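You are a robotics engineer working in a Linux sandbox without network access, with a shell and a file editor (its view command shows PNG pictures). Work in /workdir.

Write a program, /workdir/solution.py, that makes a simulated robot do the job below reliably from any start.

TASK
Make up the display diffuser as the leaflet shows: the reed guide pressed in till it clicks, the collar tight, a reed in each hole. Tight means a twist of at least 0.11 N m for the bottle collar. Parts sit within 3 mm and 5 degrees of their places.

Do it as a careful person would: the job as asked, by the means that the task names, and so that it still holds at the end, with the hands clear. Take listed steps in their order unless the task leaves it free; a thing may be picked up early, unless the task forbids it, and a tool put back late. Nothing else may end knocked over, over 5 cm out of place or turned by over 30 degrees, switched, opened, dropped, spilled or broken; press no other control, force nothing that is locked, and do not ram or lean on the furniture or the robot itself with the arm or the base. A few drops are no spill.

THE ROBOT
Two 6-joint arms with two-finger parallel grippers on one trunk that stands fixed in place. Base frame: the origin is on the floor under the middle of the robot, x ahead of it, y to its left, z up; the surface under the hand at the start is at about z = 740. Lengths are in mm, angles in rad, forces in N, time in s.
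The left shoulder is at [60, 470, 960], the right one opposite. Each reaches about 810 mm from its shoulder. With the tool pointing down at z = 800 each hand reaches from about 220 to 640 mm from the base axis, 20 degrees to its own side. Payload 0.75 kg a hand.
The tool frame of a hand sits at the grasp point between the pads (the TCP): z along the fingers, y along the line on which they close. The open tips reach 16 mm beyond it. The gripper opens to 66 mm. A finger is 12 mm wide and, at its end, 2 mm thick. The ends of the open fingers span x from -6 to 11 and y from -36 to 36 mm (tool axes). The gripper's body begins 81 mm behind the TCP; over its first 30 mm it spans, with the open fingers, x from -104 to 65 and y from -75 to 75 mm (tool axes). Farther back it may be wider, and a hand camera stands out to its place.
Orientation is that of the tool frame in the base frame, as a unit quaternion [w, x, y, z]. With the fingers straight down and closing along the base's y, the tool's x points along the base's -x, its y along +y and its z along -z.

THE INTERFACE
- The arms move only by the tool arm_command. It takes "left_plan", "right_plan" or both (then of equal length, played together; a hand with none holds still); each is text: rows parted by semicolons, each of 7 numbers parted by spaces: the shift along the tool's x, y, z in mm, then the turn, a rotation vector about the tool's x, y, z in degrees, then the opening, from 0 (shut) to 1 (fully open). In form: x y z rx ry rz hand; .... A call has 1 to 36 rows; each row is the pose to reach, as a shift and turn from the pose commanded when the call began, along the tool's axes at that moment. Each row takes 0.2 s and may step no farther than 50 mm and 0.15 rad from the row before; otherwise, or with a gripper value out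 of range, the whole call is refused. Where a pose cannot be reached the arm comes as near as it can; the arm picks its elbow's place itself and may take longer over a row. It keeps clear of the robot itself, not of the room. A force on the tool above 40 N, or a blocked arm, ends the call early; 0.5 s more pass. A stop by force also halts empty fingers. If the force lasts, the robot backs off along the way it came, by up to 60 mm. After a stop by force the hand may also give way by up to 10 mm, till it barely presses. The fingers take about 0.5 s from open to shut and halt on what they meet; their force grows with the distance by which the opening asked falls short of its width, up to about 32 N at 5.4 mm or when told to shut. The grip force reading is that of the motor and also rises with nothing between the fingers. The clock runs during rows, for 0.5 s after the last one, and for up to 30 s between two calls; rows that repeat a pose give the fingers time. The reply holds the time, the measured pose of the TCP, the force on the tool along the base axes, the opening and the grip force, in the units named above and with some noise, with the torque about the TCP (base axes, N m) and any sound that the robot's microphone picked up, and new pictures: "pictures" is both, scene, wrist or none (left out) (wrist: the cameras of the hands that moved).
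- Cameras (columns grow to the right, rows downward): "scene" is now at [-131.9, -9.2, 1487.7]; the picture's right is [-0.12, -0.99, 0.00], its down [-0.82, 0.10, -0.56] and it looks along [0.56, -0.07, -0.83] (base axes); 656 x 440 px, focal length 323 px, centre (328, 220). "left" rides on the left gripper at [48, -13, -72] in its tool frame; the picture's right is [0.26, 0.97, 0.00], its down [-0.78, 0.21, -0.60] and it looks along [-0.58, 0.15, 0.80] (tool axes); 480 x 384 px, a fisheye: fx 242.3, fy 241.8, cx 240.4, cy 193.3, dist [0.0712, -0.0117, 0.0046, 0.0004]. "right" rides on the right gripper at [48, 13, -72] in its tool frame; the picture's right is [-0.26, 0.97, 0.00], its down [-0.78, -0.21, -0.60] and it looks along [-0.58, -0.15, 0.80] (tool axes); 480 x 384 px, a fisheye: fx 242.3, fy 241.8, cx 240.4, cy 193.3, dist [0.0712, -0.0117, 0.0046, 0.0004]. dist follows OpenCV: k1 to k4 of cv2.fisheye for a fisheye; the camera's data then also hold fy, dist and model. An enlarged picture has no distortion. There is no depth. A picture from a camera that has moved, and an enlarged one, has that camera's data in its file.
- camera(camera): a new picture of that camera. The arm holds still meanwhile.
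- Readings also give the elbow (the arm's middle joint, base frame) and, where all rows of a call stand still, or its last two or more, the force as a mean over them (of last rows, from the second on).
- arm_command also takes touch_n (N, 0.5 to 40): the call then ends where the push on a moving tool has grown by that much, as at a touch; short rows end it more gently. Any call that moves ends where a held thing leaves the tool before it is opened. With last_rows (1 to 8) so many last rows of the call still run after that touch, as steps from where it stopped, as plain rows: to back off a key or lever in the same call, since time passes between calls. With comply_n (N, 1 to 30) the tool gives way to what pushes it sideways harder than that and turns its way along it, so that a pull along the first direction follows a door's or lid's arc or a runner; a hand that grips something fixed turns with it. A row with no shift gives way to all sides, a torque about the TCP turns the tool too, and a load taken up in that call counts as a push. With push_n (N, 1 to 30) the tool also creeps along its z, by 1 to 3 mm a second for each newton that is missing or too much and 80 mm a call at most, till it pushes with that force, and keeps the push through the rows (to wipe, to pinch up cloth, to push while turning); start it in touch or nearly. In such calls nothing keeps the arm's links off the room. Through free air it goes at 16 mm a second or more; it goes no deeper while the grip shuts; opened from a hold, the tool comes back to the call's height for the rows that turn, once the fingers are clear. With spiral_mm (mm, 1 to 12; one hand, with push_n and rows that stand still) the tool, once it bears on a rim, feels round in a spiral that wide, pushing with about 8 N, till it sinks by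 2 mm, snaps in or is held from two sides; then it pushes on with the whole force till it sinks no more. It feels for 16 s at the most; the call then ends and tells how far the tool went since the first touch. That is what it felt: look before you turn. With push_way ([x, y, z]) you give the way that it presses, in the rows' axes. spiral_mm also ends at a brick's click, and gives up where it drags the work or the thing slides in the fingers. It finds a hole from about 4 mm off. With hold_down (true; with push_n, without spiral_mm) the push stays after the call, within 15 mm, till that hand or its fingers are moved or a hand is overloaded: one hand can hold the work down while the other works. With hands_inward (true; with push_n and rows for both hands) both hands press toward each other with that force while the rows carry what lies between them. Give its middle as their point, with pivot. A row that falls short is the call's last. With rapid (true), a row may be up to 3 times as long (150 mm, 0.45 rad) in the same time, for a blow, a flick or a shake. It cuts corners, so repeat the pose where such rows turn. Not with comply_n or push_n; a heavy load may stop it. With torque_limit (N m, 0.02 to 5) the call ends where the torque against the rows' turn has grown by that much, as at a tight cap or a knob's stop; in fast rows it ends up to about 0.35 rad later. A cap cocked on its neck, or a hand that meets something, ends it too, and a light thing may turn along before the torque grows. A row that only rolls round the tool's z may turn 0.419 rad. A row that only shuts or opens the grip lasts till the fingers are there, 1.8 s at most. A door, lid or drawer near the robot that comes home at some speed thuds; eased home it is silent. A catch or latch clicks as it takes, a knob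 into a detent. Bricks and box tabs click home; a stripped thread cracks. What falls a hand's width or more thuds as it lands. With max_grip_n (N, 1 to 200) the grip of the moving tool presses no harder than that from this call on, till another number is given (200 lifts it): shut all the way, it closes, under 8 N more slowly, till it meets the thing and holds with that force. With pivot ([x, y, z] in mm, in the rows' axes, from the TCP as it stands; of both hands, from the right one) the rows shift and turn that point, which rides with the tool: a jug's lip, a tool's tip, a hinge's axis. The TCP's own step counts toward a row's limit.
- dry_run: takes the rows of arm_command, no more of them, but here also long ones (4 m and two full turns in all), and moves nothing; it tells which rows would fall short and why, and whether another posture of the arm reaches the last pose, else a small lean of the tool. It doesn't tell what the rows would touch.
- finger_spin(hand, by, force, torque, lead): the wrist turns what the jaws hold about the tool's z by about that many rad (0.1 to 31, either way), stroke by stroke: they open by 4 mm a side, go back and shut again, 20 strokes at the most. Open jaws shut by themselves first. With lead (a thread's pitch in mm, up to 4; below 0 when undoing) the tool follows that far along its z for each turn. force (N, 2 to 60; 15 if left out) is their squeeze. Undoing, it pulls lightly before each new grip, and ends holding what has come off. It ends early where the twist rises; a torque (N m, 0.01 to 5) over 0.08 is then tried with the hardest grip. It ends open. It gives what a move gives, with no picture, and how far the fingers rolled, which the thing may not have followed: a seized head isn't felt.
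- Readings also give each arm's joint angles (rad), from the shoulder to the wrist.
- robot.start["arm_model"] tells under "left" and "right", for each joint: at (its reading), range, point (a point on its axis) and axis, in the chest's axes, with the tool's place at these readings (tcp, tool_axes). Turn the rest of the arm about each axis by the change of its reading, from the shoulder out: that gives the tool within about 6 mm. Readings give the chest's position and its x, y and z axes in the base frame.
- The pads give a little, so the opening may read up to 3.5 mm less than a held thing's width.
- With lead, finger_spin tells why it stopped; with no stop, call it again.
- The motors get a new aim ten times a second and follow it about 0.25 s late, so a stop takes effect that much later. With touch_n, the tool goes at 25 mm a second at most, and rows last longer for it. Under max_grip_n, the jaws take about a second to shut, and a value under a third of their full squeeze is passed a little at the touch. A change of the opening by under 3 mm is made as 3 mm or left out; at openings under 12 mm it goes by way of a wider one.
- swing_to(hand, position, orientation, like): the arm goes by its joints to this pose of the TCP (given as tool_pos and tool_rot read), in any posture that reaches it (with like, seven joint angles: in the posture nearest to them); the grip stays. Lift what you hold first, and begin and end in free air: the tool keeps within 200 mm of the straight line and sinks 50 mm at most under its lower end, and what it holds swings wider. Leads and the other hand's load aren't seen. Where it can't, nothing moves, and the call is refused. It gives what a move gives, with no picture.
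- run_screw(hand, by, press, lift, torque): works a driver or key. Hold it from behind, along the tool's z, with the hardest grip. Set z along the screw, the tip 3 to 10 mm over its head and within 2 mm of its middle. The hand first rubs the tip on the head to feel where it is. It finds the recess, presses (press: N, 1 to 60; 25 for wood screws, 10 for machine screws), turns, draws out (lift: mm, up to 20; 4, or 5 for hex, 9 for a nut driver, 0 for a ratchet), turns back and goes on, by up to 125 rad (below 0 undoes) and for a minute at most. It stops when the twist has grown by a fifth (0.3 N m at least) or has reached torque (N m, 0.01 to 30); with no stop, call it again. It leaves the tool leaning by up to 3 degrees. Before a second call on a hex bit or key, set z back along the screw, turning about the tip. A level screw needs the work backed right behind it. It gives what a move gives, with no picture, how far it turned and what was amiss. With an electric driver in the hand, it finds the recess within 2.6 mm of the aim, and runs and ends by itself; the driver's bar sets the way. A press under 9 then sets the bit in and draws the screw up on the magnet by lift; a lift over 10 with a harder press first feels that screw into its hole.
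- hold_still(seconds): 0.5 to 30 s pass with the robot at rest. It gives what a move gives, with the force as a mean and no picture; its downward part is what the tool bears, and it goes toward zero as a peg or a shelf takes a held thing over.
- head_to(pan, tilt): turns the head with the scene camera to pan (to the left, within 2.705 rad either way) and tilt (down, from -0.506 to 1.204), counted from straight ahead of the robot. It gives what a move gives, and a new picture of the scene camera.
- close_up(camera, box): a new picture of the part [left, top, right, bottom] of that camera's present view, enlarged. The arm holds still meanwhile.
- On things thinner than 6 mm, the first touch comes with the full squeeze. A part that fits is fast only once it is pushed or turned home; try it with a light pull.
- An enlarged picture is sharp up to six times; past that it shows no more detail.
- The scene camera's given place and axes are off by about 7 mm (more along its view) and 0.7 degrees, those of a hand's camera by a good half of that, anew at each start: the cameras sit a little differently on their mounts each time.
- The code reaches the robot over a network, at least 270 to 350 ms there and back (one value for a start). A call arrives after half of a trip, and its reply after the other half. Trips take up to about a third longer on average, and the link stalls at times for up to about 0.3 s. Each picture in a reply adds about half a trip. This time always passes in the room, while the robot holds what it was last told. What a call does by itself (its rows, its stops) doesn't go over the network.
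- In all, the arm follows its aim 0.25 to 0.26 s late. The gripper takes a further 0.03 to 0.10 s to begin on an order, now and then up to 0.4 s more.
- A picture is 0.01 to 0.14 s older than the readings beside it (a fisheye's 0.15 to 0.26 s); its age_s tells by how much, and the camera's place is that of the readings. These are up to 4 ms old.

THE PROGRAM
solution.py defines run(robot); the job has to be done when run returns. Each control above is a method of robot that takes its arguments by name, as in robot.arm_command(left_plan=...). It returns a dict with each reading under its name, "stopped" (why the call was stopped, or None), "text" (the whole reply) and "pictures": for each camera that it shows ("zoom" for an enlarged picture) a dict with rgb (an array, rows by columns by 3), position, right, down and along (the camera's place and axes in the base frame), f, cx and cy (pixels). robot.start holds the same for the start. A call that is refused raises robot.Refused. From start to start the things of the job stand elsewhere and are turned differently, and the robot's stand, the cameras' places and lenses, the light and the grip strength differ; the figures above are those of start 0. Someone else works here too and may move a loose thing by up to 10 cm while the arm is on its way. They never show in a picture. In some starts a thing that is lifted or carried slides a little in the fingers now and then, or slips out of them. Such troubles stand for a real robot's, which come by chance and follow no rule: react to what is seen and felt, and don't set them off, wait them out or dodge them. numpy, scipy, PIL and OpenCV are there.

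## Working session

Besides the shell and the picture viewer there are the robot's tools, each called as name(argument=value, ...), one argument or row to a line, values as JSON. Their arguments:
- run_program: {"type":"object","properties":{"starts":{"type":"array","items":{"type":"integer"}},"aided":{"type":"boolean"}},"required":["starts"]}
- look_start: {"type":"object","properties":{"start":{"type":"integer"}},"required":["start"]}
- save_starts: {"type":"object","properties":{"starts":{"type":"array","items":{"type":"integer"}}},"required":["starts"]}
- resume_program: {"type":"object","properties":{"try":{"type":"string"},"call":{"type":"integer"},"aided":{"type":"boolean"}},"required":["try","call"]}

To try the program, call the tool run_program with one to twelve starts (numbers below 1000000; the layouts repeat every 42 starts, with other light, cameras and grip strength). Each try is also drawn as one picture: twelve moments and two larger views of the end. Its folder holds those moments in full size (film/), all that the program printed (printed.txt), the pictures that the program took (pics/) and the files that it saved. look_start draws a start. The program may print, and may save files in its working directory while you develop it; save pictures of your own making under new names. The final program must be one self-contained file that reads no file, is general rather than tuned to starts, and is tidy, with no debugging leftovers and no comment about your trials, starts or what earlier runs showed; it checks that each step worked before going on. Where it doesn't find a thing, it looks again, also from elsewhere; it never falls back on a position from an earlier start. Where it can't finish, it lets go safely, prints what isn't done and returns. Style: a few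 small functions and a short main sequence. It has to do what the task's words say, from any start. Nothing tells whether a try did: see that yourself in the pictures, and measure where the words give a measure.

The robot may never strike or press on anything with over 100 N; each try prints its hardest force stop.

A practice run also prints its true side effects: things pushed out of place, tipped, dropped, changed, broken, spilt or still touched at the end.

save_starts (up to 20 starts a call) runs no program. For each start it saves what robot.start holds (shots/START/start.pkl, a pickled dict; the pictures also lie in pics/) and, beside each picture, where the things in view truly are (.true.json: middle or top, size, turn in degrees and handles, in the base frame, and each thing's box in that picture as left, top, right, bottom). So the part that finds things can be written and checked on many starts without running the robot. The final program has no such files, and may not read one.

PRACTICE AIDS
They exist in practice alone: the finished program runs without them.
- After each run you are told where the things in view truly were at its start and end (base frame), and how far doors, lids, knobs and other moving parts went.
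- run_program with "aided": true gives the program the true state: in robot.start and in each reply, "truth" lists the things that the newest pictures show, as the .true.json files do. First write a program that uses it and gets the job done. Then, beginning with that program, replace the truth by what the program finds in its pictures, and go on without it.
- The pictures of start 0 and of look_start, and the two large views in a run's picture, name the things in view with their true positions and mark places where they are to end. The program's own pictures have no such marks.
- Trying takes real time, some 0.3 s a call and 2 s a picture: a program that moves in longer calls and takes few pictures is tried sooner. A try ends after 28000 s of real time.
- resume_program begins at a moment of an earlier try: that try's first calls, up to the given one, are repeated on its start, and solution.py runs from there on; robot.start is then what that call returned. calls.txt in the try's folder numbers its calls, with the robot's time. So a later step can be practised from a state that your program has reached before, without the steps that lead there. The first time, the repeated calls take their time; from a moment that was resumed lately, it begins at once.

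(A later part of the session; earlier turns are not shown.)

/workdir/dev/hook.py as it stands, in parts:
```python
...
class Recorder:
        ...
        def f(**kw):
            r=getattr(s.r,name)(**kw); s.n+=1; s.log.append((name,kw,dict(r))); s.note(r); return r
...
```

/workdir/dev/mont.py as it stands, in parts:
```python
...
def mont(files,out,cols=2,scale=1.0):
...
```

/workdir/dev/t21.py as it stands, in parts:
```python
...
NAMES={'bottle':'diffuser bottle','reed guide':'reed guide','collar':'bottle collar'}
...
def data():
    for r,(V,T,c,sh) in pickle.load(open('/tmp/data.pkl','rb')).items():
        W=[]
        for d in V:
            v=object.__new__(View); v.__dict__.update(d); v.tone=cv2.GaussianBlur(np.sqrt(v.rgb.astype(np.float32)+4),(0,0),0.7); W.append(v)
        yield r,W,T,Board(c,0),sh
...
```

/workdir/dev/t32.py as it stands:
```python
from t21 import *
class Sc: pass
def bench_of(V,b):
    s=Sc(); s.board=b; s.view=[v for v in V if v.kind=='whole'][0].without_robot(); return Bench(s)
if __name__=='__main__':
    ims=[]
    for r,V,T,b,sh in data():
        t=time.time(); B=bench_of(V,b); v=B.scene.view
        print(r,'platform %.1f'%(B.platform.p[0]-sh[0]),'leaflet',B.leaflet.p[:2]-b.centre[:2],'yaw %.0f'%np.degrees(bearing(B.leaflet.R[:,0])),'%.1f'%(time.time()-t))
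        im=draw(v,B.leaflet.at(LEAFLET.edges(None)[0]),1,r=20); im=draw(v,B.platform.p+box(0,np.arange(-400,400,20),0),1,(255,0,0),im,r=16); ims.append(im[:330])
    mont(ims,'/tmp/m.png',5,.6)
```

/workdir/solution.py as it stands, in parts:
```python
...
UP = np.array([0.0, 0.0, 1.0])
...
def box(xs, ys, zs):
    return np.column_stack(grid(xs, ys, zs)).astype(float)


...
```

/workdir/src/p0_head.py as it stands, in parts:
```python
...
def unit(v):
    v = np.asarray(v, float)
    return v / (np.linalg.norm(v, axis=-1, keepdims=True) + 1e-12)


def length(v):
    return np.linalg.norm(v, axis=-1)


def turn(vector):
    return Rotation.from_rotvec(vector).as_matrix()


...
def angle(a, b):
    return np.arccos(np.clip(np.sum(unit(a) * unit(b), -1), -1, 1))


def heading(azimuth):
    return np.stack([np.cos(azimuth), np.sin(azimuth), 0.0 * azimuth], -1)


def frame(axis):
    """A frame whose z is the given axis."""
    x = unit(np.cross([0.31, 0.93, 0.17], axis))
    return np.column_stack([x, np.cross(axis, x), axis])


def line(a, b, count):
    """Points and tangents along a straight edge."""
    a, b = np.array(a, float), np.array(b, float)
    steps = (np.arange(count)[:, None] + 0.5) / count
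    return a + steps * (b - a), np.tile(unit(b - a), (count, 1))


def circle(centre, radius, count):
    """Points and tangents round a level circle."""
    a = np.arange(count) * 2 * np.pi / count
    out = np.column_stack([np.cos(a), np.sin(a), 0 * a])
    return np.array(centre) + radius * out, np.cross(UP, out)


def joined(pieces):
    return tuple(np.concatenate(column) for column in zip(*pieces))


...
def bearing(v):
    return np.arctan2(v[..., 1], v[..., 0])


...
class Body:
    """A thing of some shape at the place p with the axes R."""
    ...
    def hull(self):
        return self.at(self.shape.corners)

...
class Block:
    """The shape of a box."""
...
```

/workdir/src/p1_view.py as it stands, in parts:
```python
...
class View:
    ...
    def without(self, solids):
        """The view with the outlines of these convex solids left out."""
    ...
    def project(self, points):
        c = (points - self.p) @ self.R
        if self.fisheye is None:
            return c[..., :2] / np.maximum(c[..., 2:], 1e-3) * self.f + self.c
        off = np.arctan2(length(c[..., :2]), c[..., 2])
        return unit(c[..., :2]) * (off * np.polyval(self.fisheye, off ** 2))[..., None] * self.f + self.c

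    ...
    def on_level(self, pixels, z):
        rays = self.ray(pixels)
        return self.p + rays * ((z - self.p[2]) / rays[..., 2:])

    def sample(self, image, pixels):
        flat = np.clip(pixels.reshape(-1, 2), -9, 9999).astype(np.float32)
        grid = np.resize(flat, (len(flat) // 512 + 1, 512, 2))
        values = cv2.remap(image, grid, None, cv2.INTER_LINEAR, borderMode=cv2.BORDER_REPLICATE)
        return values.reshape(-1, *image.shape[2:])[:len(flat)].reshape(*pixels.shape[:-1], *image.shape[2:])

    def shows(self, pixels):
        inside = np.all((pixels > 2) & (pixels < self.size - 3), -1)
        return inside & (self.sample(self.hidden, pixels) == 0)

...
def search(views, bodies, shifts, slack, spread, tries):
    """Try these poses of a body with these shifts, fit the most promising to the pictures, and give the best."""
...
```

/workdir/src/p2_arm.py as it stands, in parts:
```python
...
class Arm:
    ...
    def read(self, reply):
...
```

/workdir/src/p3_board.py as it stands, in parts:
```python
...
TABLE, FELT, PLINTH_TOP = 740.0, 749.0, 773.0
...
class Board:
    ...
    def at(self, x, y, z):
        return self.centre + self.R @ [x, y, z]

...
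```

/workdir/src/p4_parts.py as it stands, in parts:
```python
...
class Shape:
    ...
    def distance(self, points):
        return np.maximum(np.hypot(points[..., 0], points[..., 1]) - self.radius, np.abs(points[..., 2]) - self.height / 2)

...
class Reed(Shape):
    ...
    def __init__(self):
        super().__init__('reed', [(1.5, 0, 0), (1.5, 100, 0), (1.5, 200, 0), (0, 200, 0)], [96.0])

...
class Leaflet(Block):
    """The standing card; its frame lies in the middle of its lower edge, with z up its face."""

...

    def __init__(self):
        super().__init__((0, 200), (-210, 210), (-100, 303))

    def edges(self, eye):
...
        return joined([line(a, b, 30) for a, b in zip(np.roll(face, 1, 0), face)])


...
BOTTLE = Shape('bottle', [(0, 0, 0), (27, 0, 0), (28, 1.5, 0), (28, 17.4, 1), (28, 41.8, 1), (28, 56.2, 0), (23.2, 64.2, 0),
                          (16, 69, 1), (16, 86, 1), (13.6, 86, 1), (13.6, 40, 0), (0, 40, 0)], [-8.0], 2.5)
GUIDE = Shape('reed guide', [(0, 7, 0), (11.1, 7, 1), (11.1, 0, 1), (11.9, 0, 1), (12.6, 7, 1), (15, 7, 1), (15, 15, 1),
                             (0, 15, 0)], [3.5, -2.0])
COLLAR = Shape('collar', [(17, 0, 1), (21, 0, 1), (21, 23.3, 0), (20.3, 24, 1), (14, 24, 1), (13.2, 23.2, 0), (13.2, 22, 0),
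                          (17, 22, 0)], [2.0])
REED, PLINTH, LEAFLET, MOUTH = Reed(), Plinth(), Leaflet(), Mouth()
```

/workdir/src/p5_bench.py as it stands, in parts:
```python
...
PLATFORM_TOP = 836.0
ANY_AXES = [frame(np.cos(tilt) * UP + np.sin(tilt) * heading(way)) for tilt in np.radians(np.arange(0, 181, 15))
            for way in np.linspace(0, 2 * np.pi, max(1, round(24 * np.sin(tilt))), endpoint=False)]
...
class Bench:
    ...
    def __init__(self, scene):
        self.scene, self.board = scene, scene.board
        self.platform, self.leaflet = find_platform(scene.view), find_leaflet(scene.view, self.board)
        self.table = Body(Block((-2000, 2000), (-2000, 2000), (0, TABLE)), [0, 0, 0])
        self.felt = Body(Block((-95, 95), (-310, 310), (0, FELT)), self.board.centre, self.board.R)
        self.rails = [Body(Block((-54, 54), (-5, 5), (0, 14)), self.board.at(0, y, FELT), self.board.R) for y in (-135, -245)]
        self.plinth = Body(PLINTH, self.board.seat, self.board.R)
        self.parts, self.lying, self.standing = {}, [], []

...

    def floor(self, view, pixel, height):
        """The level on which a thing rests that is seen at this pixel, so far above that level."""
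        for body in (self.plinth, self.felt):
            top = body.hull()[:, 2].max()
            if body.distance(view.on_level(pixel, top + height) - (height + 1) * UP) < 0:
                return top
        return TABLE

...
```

```bash
cd /workdir; grep -ho "stopped[^']*" runs/008_start0/printed.txt | head -3; python3 - <<'E'
s=open('src/p5_bench.py').read()
i=s.index('    def floor(self')
s=s[:i]+'''    def floor(self, points):
        """The height of what bears a thing at each of these points."""
        heights = np.full(np.shape(points)[:-1], TABLE)
        for body in (self.felt, *self.rails, self.plinth):
            top = body.hull()[:, 2].max()
            heights = np.where(body.distance(points * (1 - UP) + (top - 1) * UP) < 0, top, heights)
        return heights

    def map_of(self, views, z, known):
        """The table as these pictures show it, in cells of a millimetre: places, colours, and where it is shown."""
        x, y = np.meshgrid(np.arange(self.platform.p[0] - 15, self.board.centre[0] + 300),
                           np.arange(-520, 520) + self.board.centre[1], indexing='ij')
        places = np.stack([x, y, 0 * x + z], -1)
        tone, seen = np.zeros(places.shape, np.float32), np.zeros(x.shape, bool)
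        for view in views:
            pixels = view.project(places)
            tone[~seen] = view.sample(view.tone, pixels)[~seen]
            seen |= (view.without([body.hull() for body in known]).shows(pixels) &
                     (self.platform.distance(view.on_level(pixels, PLATFORM_TOP - 1)) > 2))
        return places, tone, cv2.erode(np.uint8(seen), np.ones((3, 3))) > 0

    def spots(self, views):
        """Places where edges run every way and nothing known lies, the plainest first."""
        known = [self.plinth, *self.rails, *self.parts.values(), *self.lying]
        places, tone, seen = self.map_of(views, FELT + 11, known)
        seen &= self.leaflet.distance(places) > -40
        dx, dy = (cv2.Sobel(tone, -1, *order) / 8 for order in ((1, 0), (0, 1)))
        weight = seen / (np.sqrt((dx * dx + dy * dy).sum(2)) + 0.5) ** 1.5
        xx, xy, yy = (cv2.GaussianBlur(np.float32((a * b).sum(2) * weight), (0, 0), 9)
                      for a, b in ((dx, dx), (dx, dy), (dy, dy)))
        strength = (xx + yy) / 2 - np.hypot((xx - yy) / 2, xy)
        peaks = (strength == cv2.dilate(strength, np.ones((31, 31)))) & (strength > 0.04)
        return places[peaks][np.argsort(-(strength * (1.0 + (self.leaflet.distance(places) > 0)))[peaks])]

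    def resting(self, view, shape, point, far):
        """The best fit of a part that lies any way up within so many mm of where this point is seen."""
        pixel, slack = view.project(point), shape.radius / 13
        floor = self.floor(view.on_level(pixel, FELT + shape.radius))
        steps = np.arange(-far, far + 0.1, 1.3 * slack)
        bodies = [Body(shape, view.on_level(pixel, floor - (shape.corners @ R[2]).min()), R) for R in ANY_AXES]
        return search([view], bodies, box(steps, steps, 0), slack, [3, 3, 3, 0.1, 0.1, 0.1], 12)

    def guesses(self, views, shape, count):
        """Where these pictures may show a part, the likeliest first."""
        fits, found = [], []
        for spot in self.spots(views)[:count]:
            view = min(views, key=lambda view: angle(spot - view.p, view.R[:, 2]) if len(views) == 1 else
                       length(view.project(spot) - view.size / 2))
            fits.append(self.resting(view.without([body.hull() for body in self.parts.values()]), shape, spot,
                                     shape.height / 2 + 8))
        for body in sorted(fits, key=lambda body: -body.merit):
            clear = min(thing.distance(body.p) for thing in (self.leaflet, self.platform, *self.parts.values())) > 5
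            if body.merit > 1.5 and clear and all(length(body.p - other.p) > 20 for other in found):
                found.append(body)
        return found

    def laid(self, view, ends):
        """The reed that is seen between two points, laid on what bears it."""
        pixels, along = view.project(ends), np.linspace(-1, 1, 81)[:, None]
        rises = np.arange(-30, 30.1, 0.5)
        for _ in range(3):
            floor = self.floor(ends.mean(0) + along * (ends[1] - ends[0]) / 2)[:, None]
            heights = np.max(floor - along * rises, 0) + REED.radius
            ends = view.on_level(pixels, heights.min() + rises[heights.argmin()] * np.array([[-1], [1]]))
        return Body(REED, ends.mean(0), frame(unit(ends[1] - ends[0])))

    def reeds_in(self, views):
        """The reeds that these pictures show lying about, the plainest first."""
        places, tone, seen = self.map_of(views, FELT + 8, self.standing)
        seen &= (np.abs(self.felt.distance(places - 400 * UP)) > 11) & (self.leaflet.distance(places) > 0)
        span, middle, ridges, found = int(length(seen.shape)), np.array(seen.shape) / 2, [], []
        for way in np.radians(np.arange(0, 180, 1.5)):
            axes = turn(way * UP)[:2, :2]
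            to_map = np.column_stack([axes, middle - axes @ [span / 2, span / 2]])
            bright, shown = (cv2.warpAffine(image, to_map[::-1], (span, span), flags=cv2.INTER_LINEAR + cv2.WARP_INVERSE_MAP)
                             for image in (tone[..., 0], np.float32(seen)))
            bright = cv2.blur(bright, (7, 1))
            ridge = np.clip(bright - np.maximum(np.roll(bright, 3, 0), np.roll(bright, -3, 0)), -0.1, 0.6) * shown / 0.6
            merit = (3.5 * cv2.blur(ridge, (201, 1)) * 201 - 2.5 * cv2.blur(ridge, (261, 1)) * 261) / 201
            for row, column in np.argwhere((merit > 0.2) & (merit == cv2.dilate(merit, np.ones((9, 101))))):
                ridges.append((merit[row, column], way, *(to_map @ [column, row, 1])))
        for merit, way, x, y in sorted(ridges, reverse=True)[:200]:
            reed = self.laid(views[0], places[0, 0] + [x, y, 0] + np.outer([-100, 100], heading(way)))
            reed.merit = merit
            if all(np.sort(other.distance(reed.hull()))[len(REED.corners) // 4] > 4 for other in found):
                found.append(reed)
        return found
'''
s=s.replace("Block((-54, 54), (-5, 5), (0, 14))","Block((-54, 54), (-5, 5), (0, 12))")
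s=s.replace('''            view = min(views, key=lambda view: angle(spot - view.p, view.R[:, 2]) if len(views) == 1 else
                       length(view.project(spot) - view.size / 2))
''','''            view = min(views, key=lambda view: length(view.project(spot) - view.size / 2))
''')
open('src/p5_bench.py','w').write(s)
s=open('src/p4_parts.py').read()
s=s.replace("[(1.5, 0, 0), (1.5, 100, 0), (1.5, 200, 0), (0, 200, 0)], [96.0])","[(1.5, z, 0) for z in range(0, 201, 20)], [92.0])")
open('src/p4_parts.py','w').write(s)
E
cd dev; cat > t35.py <<'E'
from t32 import *
for r,V,T,b,sh in data():
    t=time.time(); B=bench_of(V,b); tiles=[v for v in V if v.kind=='tile']
    K=B.reeds_in(tiles); t1=time.time()
    o='%2s %.1fs '%(r[9:],t1-t)+' '.join('%.2f'%f.merit for f in K[:8])+' err %.1f %.1f z%.1f'%(max(np.abs((f.p[0]-b.centre[0]+11)%22-11) for f in K[:5]),max(abs(f.p[1]-b.centre[1]+190) for f in K[:5]),K[0].p[2])
    B.lying=K[:5]
    for S in (BOTTLE,COLLAR,GUIDE):
        c=np.array(T[NAMES[S.name]]['centre'])+sh; G=B.guesses(tiles,S,8)
        o+=' | '+S.name[-5:]+' '+' '.join('%.1f%s'%(g.merit,'*' if length(g.p-c)<14 else '') for g in G[:4])
        B.parts[S]=Body(S,c,next((g.R for g in G if length(g.p-c)<14),np.eye(3)))
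    print(o,'%.0fs'%(time.time()-t1))
E
python3 t35.py
```

```text
 8 4.2s 0.95 0.95 0.95 0.95 0.95 0.77 0.66 0.60 err 0.9 3.2 z762.5 | ottle 5.0* 1.8 | ollar 2.8 1.7 1.6 | guide 3.5* 3.2 2.3 2.0 14s
 5 4.1s 0.95 0.95 0.95 0.93 0.92 0.78 0.61 0.59 err 1.1 2.6 z762.5 | ottle 4.1* | ollar 3.0 2.9* 2.8 2.7 | guide 3.2 3.1 2.6 2.6* 16s
10 4.4s 0.96 0.93 0.92 0.92 0.92 0.90 0.76 0.68 err 1.1 2.0 z762.5 | ottle 4.7* | ollar 2.5 2.4 2.3 2.0* | guide 3.9 3.1 3.1 3.0 15s
14 4.8s 0.94 0.93 0.93 0.93 0.91 0.76 0.70 0.60 err 1.2 2.5 z762.5 | ottle 4.9* | ollar 4.5* 3.0 2.8 2.0 | guide 4.5* 2.5 2.3 1.9 17s
 9 4.6s 0.95 0.93 0.93 0.92 0.91 0.79 0.64 0.61 err 1.1 2.6 z762.5 | ottle 4.3* 3.7* | ollar 5.4* 2.8 2.5 2.5 | guide 3.4 3.0* 2.8 2.3 16s
 7 4.9s 0.95 0.95 0.93 0.90 0.89 0.68 0.61 0.58 err 1.1 3.1 z762.5 | ottle 3.8* 2.8 | ollar 2.7 2.7 2.7 2.4 | guide 3.8* 3.3 2.9 2.9 17s
 0 4.5s 0.95 0.95 0.94 0.94 0.92 0.63 0.59 0.59 err 1.0 3.0 z762.5 | ottle 4.3* | ollar 4.4* 3.0 2.5 2.4 | guide 3.9 3.4 3.3* 3.2 17s
 1 4.9s 0.95 0.93 0.93 0.92 0.92 0.62 0.62 0.59 err 1.2 2.8 z762.5 | ottle 4.3 | ollar 4.7* 2.8 2.4 2.3 | guide 3.0* 2.3 2.0 1.9 18s
 2 5.2s 0.92 0.92 0.91 0.90 0.89 0.70 0.68 0.60 err 1.1 2.1 z762.5 | ottle 4.8* | ollar 4.9* 3.1 2.7 2.5 | guide 3.7* 3.0 2.2 2.1 16s
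 3 4.4s 0.98 0.96 0.95 0.95 0.95 0.73 0.62 0.60 err 0.9 2.7 z762.5 | ottle 5.4* | ollar 3.2* 2.7 2.5 2.4 | guide 3.6 3.3 3.2* 2.8 16s
 4 4.9s 0.93 0.92 0.92 0.91 0.91 0.65 0.62 0.61 err 1.2 3.2 z762.5 | ottle 4.8* 1.7 | ollar 4.6* 2.9 2.7 2.2 | guide 3.0 2.9* 2.3 16s
 6 4.1s 0.95 0.95 0.93 0.93 0.92 0.70 0.61 0.59 err 0.9 3.4 z762.5 | ottle 4.4* | ollar 5.1* 2.8 2.7 2.6 | guide 3.2 3.0* 3.0 2.7 15s
11 3.5s 0.94 0.93 0.93 0.93 0.92 0.68 0.63 0.61 err 1.0 3.2 z762.5 | ottle 5.1* 2.3 1.5 | ollar 5.5* 2.9 2.6 2.5 | guide 3.5* 3.3 2.7 1.9 13s
12 4.0s 0.95 0.94 0.93 0.93 0.91 0.68 0.67 0.65 err 1.0 2.9 z762.5 | ottle 4.6* 1.7 | ollar 5.3* 2.8 2.5 2.5 | guide 3.1 2.8 2.4 2.4* 14s
13 4.2s 0.94 0.93 0.93 0.92 0.92 0.63 0.62 0.61 err 0.9 2.8 z762.5 | ottle 4.7 | ollar 5.0* 3.0 2.8 2.6 | guide 3.0 2.5 2.4 2.1 15s
15 4.2s 0.96 0.94 0.93 0.93 0.93 0.74 0.72 0.71 err 1.2 2.5 z762.5 | ottle 4.2* 2.4 | ollar 2.7 2.7 1.6 1.6 | guide 3.7* 3.0 2.9 2.5 17s
16 4.5s 0.96 0.95 0.94 0.93 0.92 0.63 0.60 0.60 err 1.0 3.1 z762.5 | ottle 4.6* 1.6 | ollar 4.9* 2.8 2.8 2.4 | guide 3.7 2.8* 2.8 2.2 16s
18 3.9s 0.97 0.95 0.94 0.93 0.91 0.65 0.62 0.59 err 0.9 3.1 z762.5 | ottle 5.0* 1.9 | ollar 3.9* 2.8 2.5 2.4 | guide 3.8 3.6* 3.0 2.2 14s
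```

```bash
cd /workdir/dev; cat > t36.py <<'E'
from t32 import *
from t22 import ov
ims=[]
for r,V,T,b,sh in data():
    if r[9:] not in sys.argv[1].split(','): continue
    B=bench_of(V,b); tiles=[v for v in V if v.kind=='tile']; K=B.reeds_in(tiles); B.lying=K[:5]; print(r,[((f.p-b.centre).round().tolist(),round(float(np.degrees(bearing(f.axis))))) for f in K[5:8]])
    for S in (BOTTLE,COLLAR):
        c=np.array(T[NAMES[S.name]]['centre'])+sh; B.parts[S]=Body(S,c)
    P,tone,seen=B.map_of(tiles,760,[B.plinth,*B.rails,*B.parts.values(),*B.lying]); im=np.uint8(np.clip(tone**2-4,0,255)*(0.4+0.6*seen[...,None]))
    for k,s in enumerate(B.spots(tiles)[:10]): u=np.int32((s-P[0,0])[1::-1]); cv2.circle(im,tuple(u),14,(0,0,255),1); cv2.putText(im,str(k),tuple(u+14),0,.6,(0,0,255),2)
    for g in B.guesses(tiles,GUIDE,8)[:4]: u=np.int32((g.p-P[0,0])[1::-1]); cv2.putText(im,'%.1f t%.0f'%(g.merit,np.degrees(angle(g.axis,UP))),tuple(u-14),0,.55,(255,0,0),2)
    ims.append(im[:520,100:940])
mont(ims,'/tmp/m.png',2,1)
E
python3 t36.py 10,0,13,5
```

```text
025_start5 [([282.0, -184.0, 742.0], 93), ([-18.0, -274.0, 759.0], 97), ([2.0, -260.0, 761.0], 98)]
025_start10 [([-102.0, 222.0, 742.0], 90), ([258.0, -115.0, 742.0], 99), ([-101.0, -197.0, 742.0], 90)]
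026_start0 [([261.0, -139.0, 741.0], 84), ([4.0, -268.0, 759.0], 98), ([-18.0, -264.0, 760.0], 98)]
026_start13 [([255.0, -100.0, 742.0], 93), ([50.0, -284.0, 757.0], 98), ([4.0, -269.0, 759.0], 98)]
```

View /tmp/m.png

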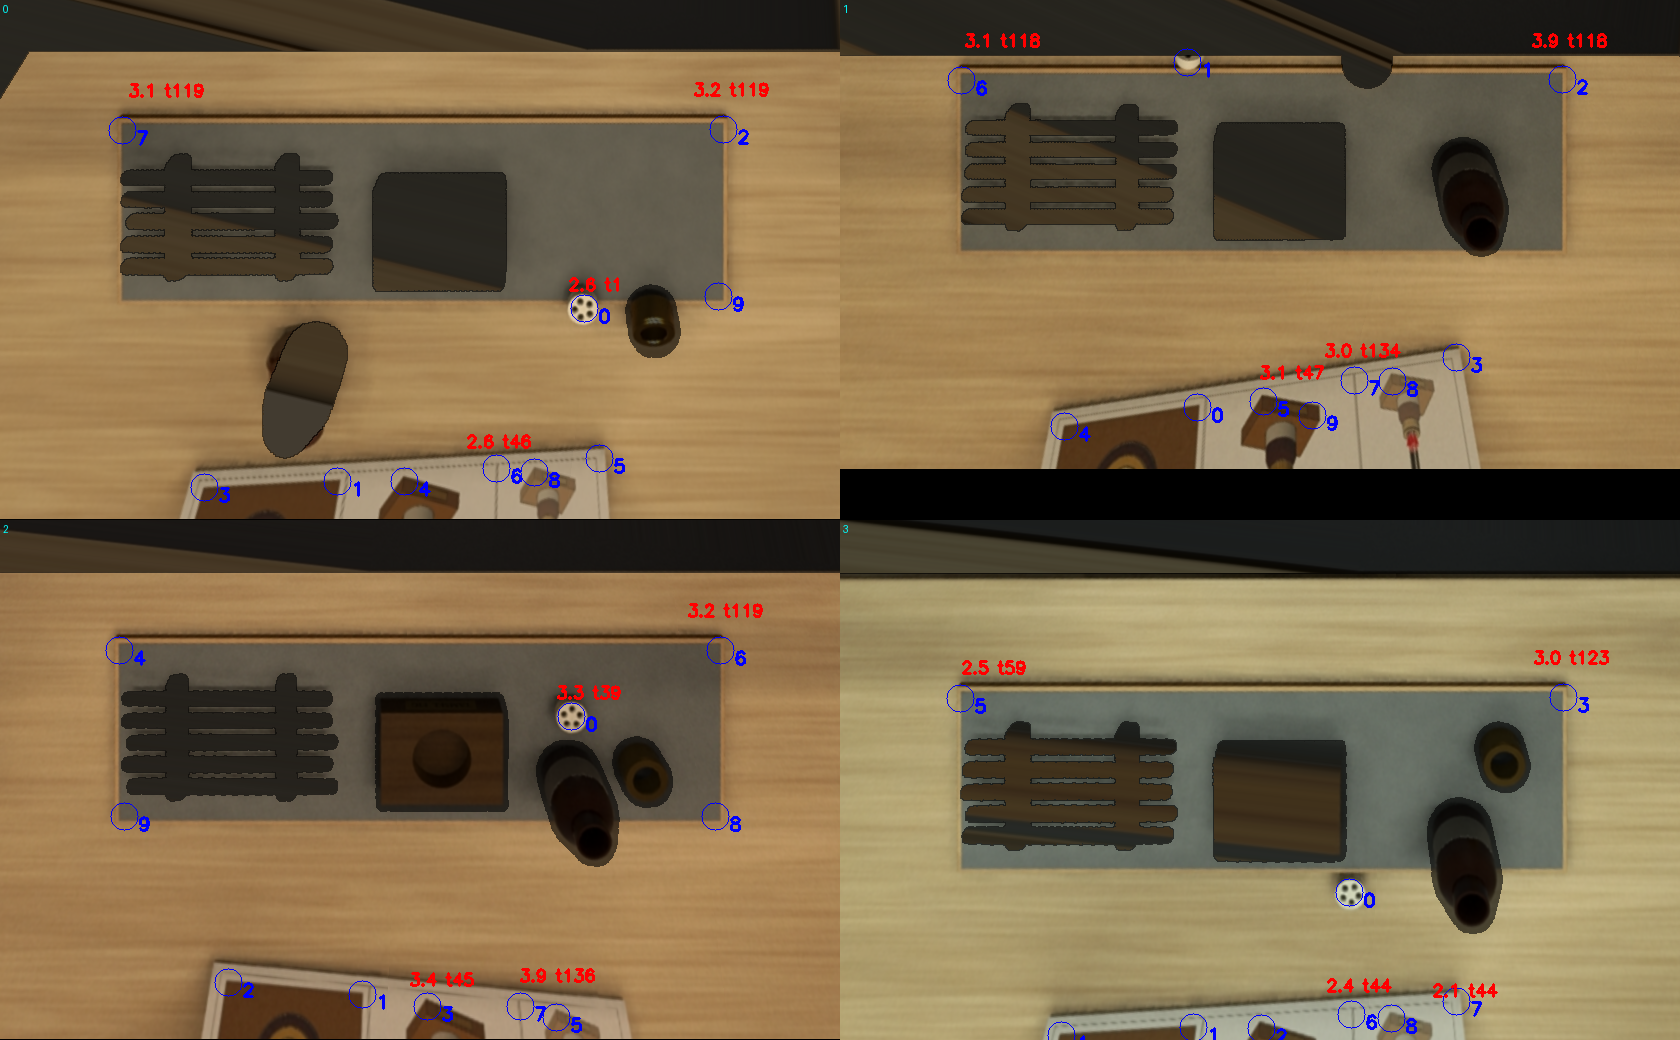

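```bash
cd /workdir; grep -h -o "stopped.\{0,200\}" runs/008_start0/printed.txt | head -2; python3 - <<'E'
def sub(f,a,b,n=1):
    s=open(f).read(); assert a in s,(f,a); open(f,'w').write(s.replace(a,b,n))
f='src/p4_parts.py'
sub(f,"""    name, lean = 'leaflet', turn([0, 0.48, 0])
""","""    name, lean = 'leaflet', turn([0, 0.48, 0])
    face = np.array([(0, -210, 0), (0, 210, 0), (0, 210, 303), (0, -210, 303)])
""")
sub(f,"""        face = np.array([(0, -210, 0), (0, 210, 0), (0, 210, 303), (0, -210, 303)])
        return joined([line(a, b, 30) for a, b in zip(np.roll(face, 1, 0), face)])""","""        return joined([line(a, b, 30) for a, b in zip(np.roll(self.face, 1, 0), self.face)])""")
f='src/p5_bench.py'
sub(f,'''    def map_of(self, views, z, known):
        """The table as these pictures show it, in cells of a millimetre: places, colours, and where it is shown."""
''','''    def map_of(self, views, z, known):
        """The table as these pictures show it, in cells of a millimetre: places, colours, and where nothing known lies."""
        known = [*known, self.leaflet.at(1.03 * LEAFLET.face - 8 * UP),
                 *(self.felt.at(box((-97, 97), (y - 6, y + 6), (TABLE, FELT))) for y in (-308, 308))]
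''')
sub(f,'''            tone[~seen] = view.sample(view.tone, pixels)[~seen]
            seen |= (view.without([body.hull() for body in known]).shows(pixels) &
                     (self.platform.distance(view.on_level(pixels, PLATFORM_TOP - 1)) > 2))
''','''            shown = view.without(known).shows(pixels) & (self.platform.distance(view.on_level(pixels, PLATFORM_TOP - 1)) > 2)
            tone[shown & ~seen] = view.sample(view.tone, pixels[shown & ~seen])
            seen |= shown
''')
sub(f,'''        places, tone, seen = self.map_of(views, FELT + 11, known)
        seen &= self.leaflet.distance(places) > -40
''','''        places, tone, seen = self.map_of(views, FELT + 11, [body.hull() for body in known])
''')
sub(f,"np.argsort(-(strength * (1.0 + (self.leaflet.distance(places) > 0)))[peaks])","np.argsort(-strength[peaks])")
sub(f,"if body.merit > 1.5 and clear","if body.merit > 1 and clear")
sub(f,'''        places, tone, seen = self.map_of(views, FELT + 8, self.standing)
        seen &= (np.abs(self.felt.distance(places - 400 * UP)) > 11) & (self.leaflet.distance(places) > 0)
''','''        rims = [self.felt.at(box((x - 4, x + 4), (-310, 310), (TABLE, FELT))) for x in (-94, 94)]
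        places, tone, seen = self.map_of(views, FELT + 8, rims + [body.hull() for body in self.standing])
''')
sub(f,'''            reed.merit = merit
            if all(np.sort(other.distance(reed.hull()))[len(REED.corners) // 4] > 4 for other in found):
                found.append(reed)
        return found''','''            points = reed.at(line(REED.foot, -REED.foot, 50)[0])
            reed.merit = merit - sum(np.mean(other.distance(points) < 6) for other in found)
            if reed.merit > 0.2:
                found.append(reed)
        return sorted(found, key=lambda reed: -reed.merit)''')
E
cd dev; python3 t35.py
```

```text
 8 4.4s 1.04 1.04 1.04 1.02 1.02 0.68 0.68 0.28 err 0.9 3.7 z762.5 | ottle 5.6* 1.1 | ollar 1.2 | guide 3.5* 6s
 5 4.3s 1.02 1.00 1.00 1.00 0.97 0.22 err 1.1 7.4 z762.5 | ottle 4.1* | ollar 2.9* 1.8 | guide 2.6* 9s
10 4.5s 1.04 1.01 1.00 0.99 0.98 0.28 0.24 0.23 err 1.1 5.0 z762.5 | ottle 4.7* | ollar 2.5 2.4 2.3 2.0* | guide 2.3* 10s
14 5.1s 1.00 0.99 0.98 0.98 0.96 0.47 0.37 0.32 err 1.2 2.4 z762.5 | ottle 4.9* 1.7 1.2 | ollar 4.5* 3.1 2.6 2.1 | guide 4.5* 2.6 1.8 1.4 15s
 9 4.5s 1.00 1.00 0.99 0.97 0.97 0.26 0.26 0.25 err 1.1 7.3 z762.5 | ottle 4.3* 4.0* | ollar 5.4* | guide 3.0* 8s
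 7 4.5s 1.01 1.01 1.00 0.97 0.95 0.68 0.24 err 1.1 5.9 z762.5 | ottle 4.0* 2.8 | ollar 2.2 | guide 3.8* 9s
 0 4.7s 1.01 1.00 1.00 0.99 0.98 0.26 0.25 0.23 err 1.0 2.0 z762.5 | ottle 4.9* | ollar 4.4* 2.0 | guide 3.3* 7s
 1 4.3s 1.00 0.97 0.97 0.95 0.94 0.30 0.24 0.24 err 1.2 3.1 z762.5 | ottle 4.3 | ollar 4.7* 2.2 | guide 3.0* 8s
 2 4.9s 0.98 0.98 0.98 0.97 0.96 0.42 0.40 0.30 err 1.1 2.8 z762.5 | ottle 4.8* 1.4 | ollar 4.9* 3.2 3.1 2.5 | guide 3.7* 2.1 1.6 1.6 14s
 3 4.4s 1.04 1.02 1.01 1.01 1.00 0.67 0.27 0.23 err 0.9 2.2 z762.5 | ottle 5.4* 1.3 | ollar 3.2* 2.0 | guide 3.2* 9s
 4 4.9s 1.01 0.99 0.99 0.99 0.98 0.62 0.57 0.28 err 1.2 3.8 z762.5 | ottle 4.8* 2.3 2.2 1.2 | ollar 4.6* 3.1 2.5 2.5 | guide 2.9* 2.3 1.9 1.5 17s
 6 4.6s 1.03 1.02 1.01 1.01 0.98 0.61 0.25 0.25 err 1.1 2.5 z762.5 | ottle 4.4* 1.2 1.0 | ollar 5.1* 2.2 | guide 3.0* 11s
11 4.7s 1.02 1.01 1.01 1.00 0.99 0.25 0.24 0.23 err 1.0 3.8 z762.5 | ottle 5.1* 1.4 | ollar 5.5* 2.4 | guide 3.5* 7s
12 4.7s 1.01 1.01 0.99 0.99 0.98 0.63 0.34 0.30 err 1.0 6.0 z762.5 | ottle 4.7 4.4* 1.7 | ollar 5.3* | guide 2.4* 11s
13 4.6s 1.00 1.00 0.99 0.99 0.99 0.25 0.24 0.21 err 1.1 7.1 z762.5 | ottle 4.7* | ollar 5.0* 1.5 | guide 2.0* 8s
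15 4.3s 1.00 0.98 0.97 0.97 0.96 0.62 0.57 0.27 err 1.2 1.5 z762.5 | ottle 4.4* 1.1 | ollar 1.6 | guide 3.7* 7s
16 4.7s 1.02 1.01 0.99 0.99 0.97 0.25 0.22 0.21 err 1.0 1.9 z762.5 | ottle 4.6* | ollar 4.9* 1.0 | guide 2.8* 9s
18 4.3s 1.03 1.02 1.02 1.00 0.98 0.69 0.47 0.25 err 0.9 4.9 z762.5 | ottle 5.0* | ollar 3.9* 2.5 | guide 3.6* 10s
```

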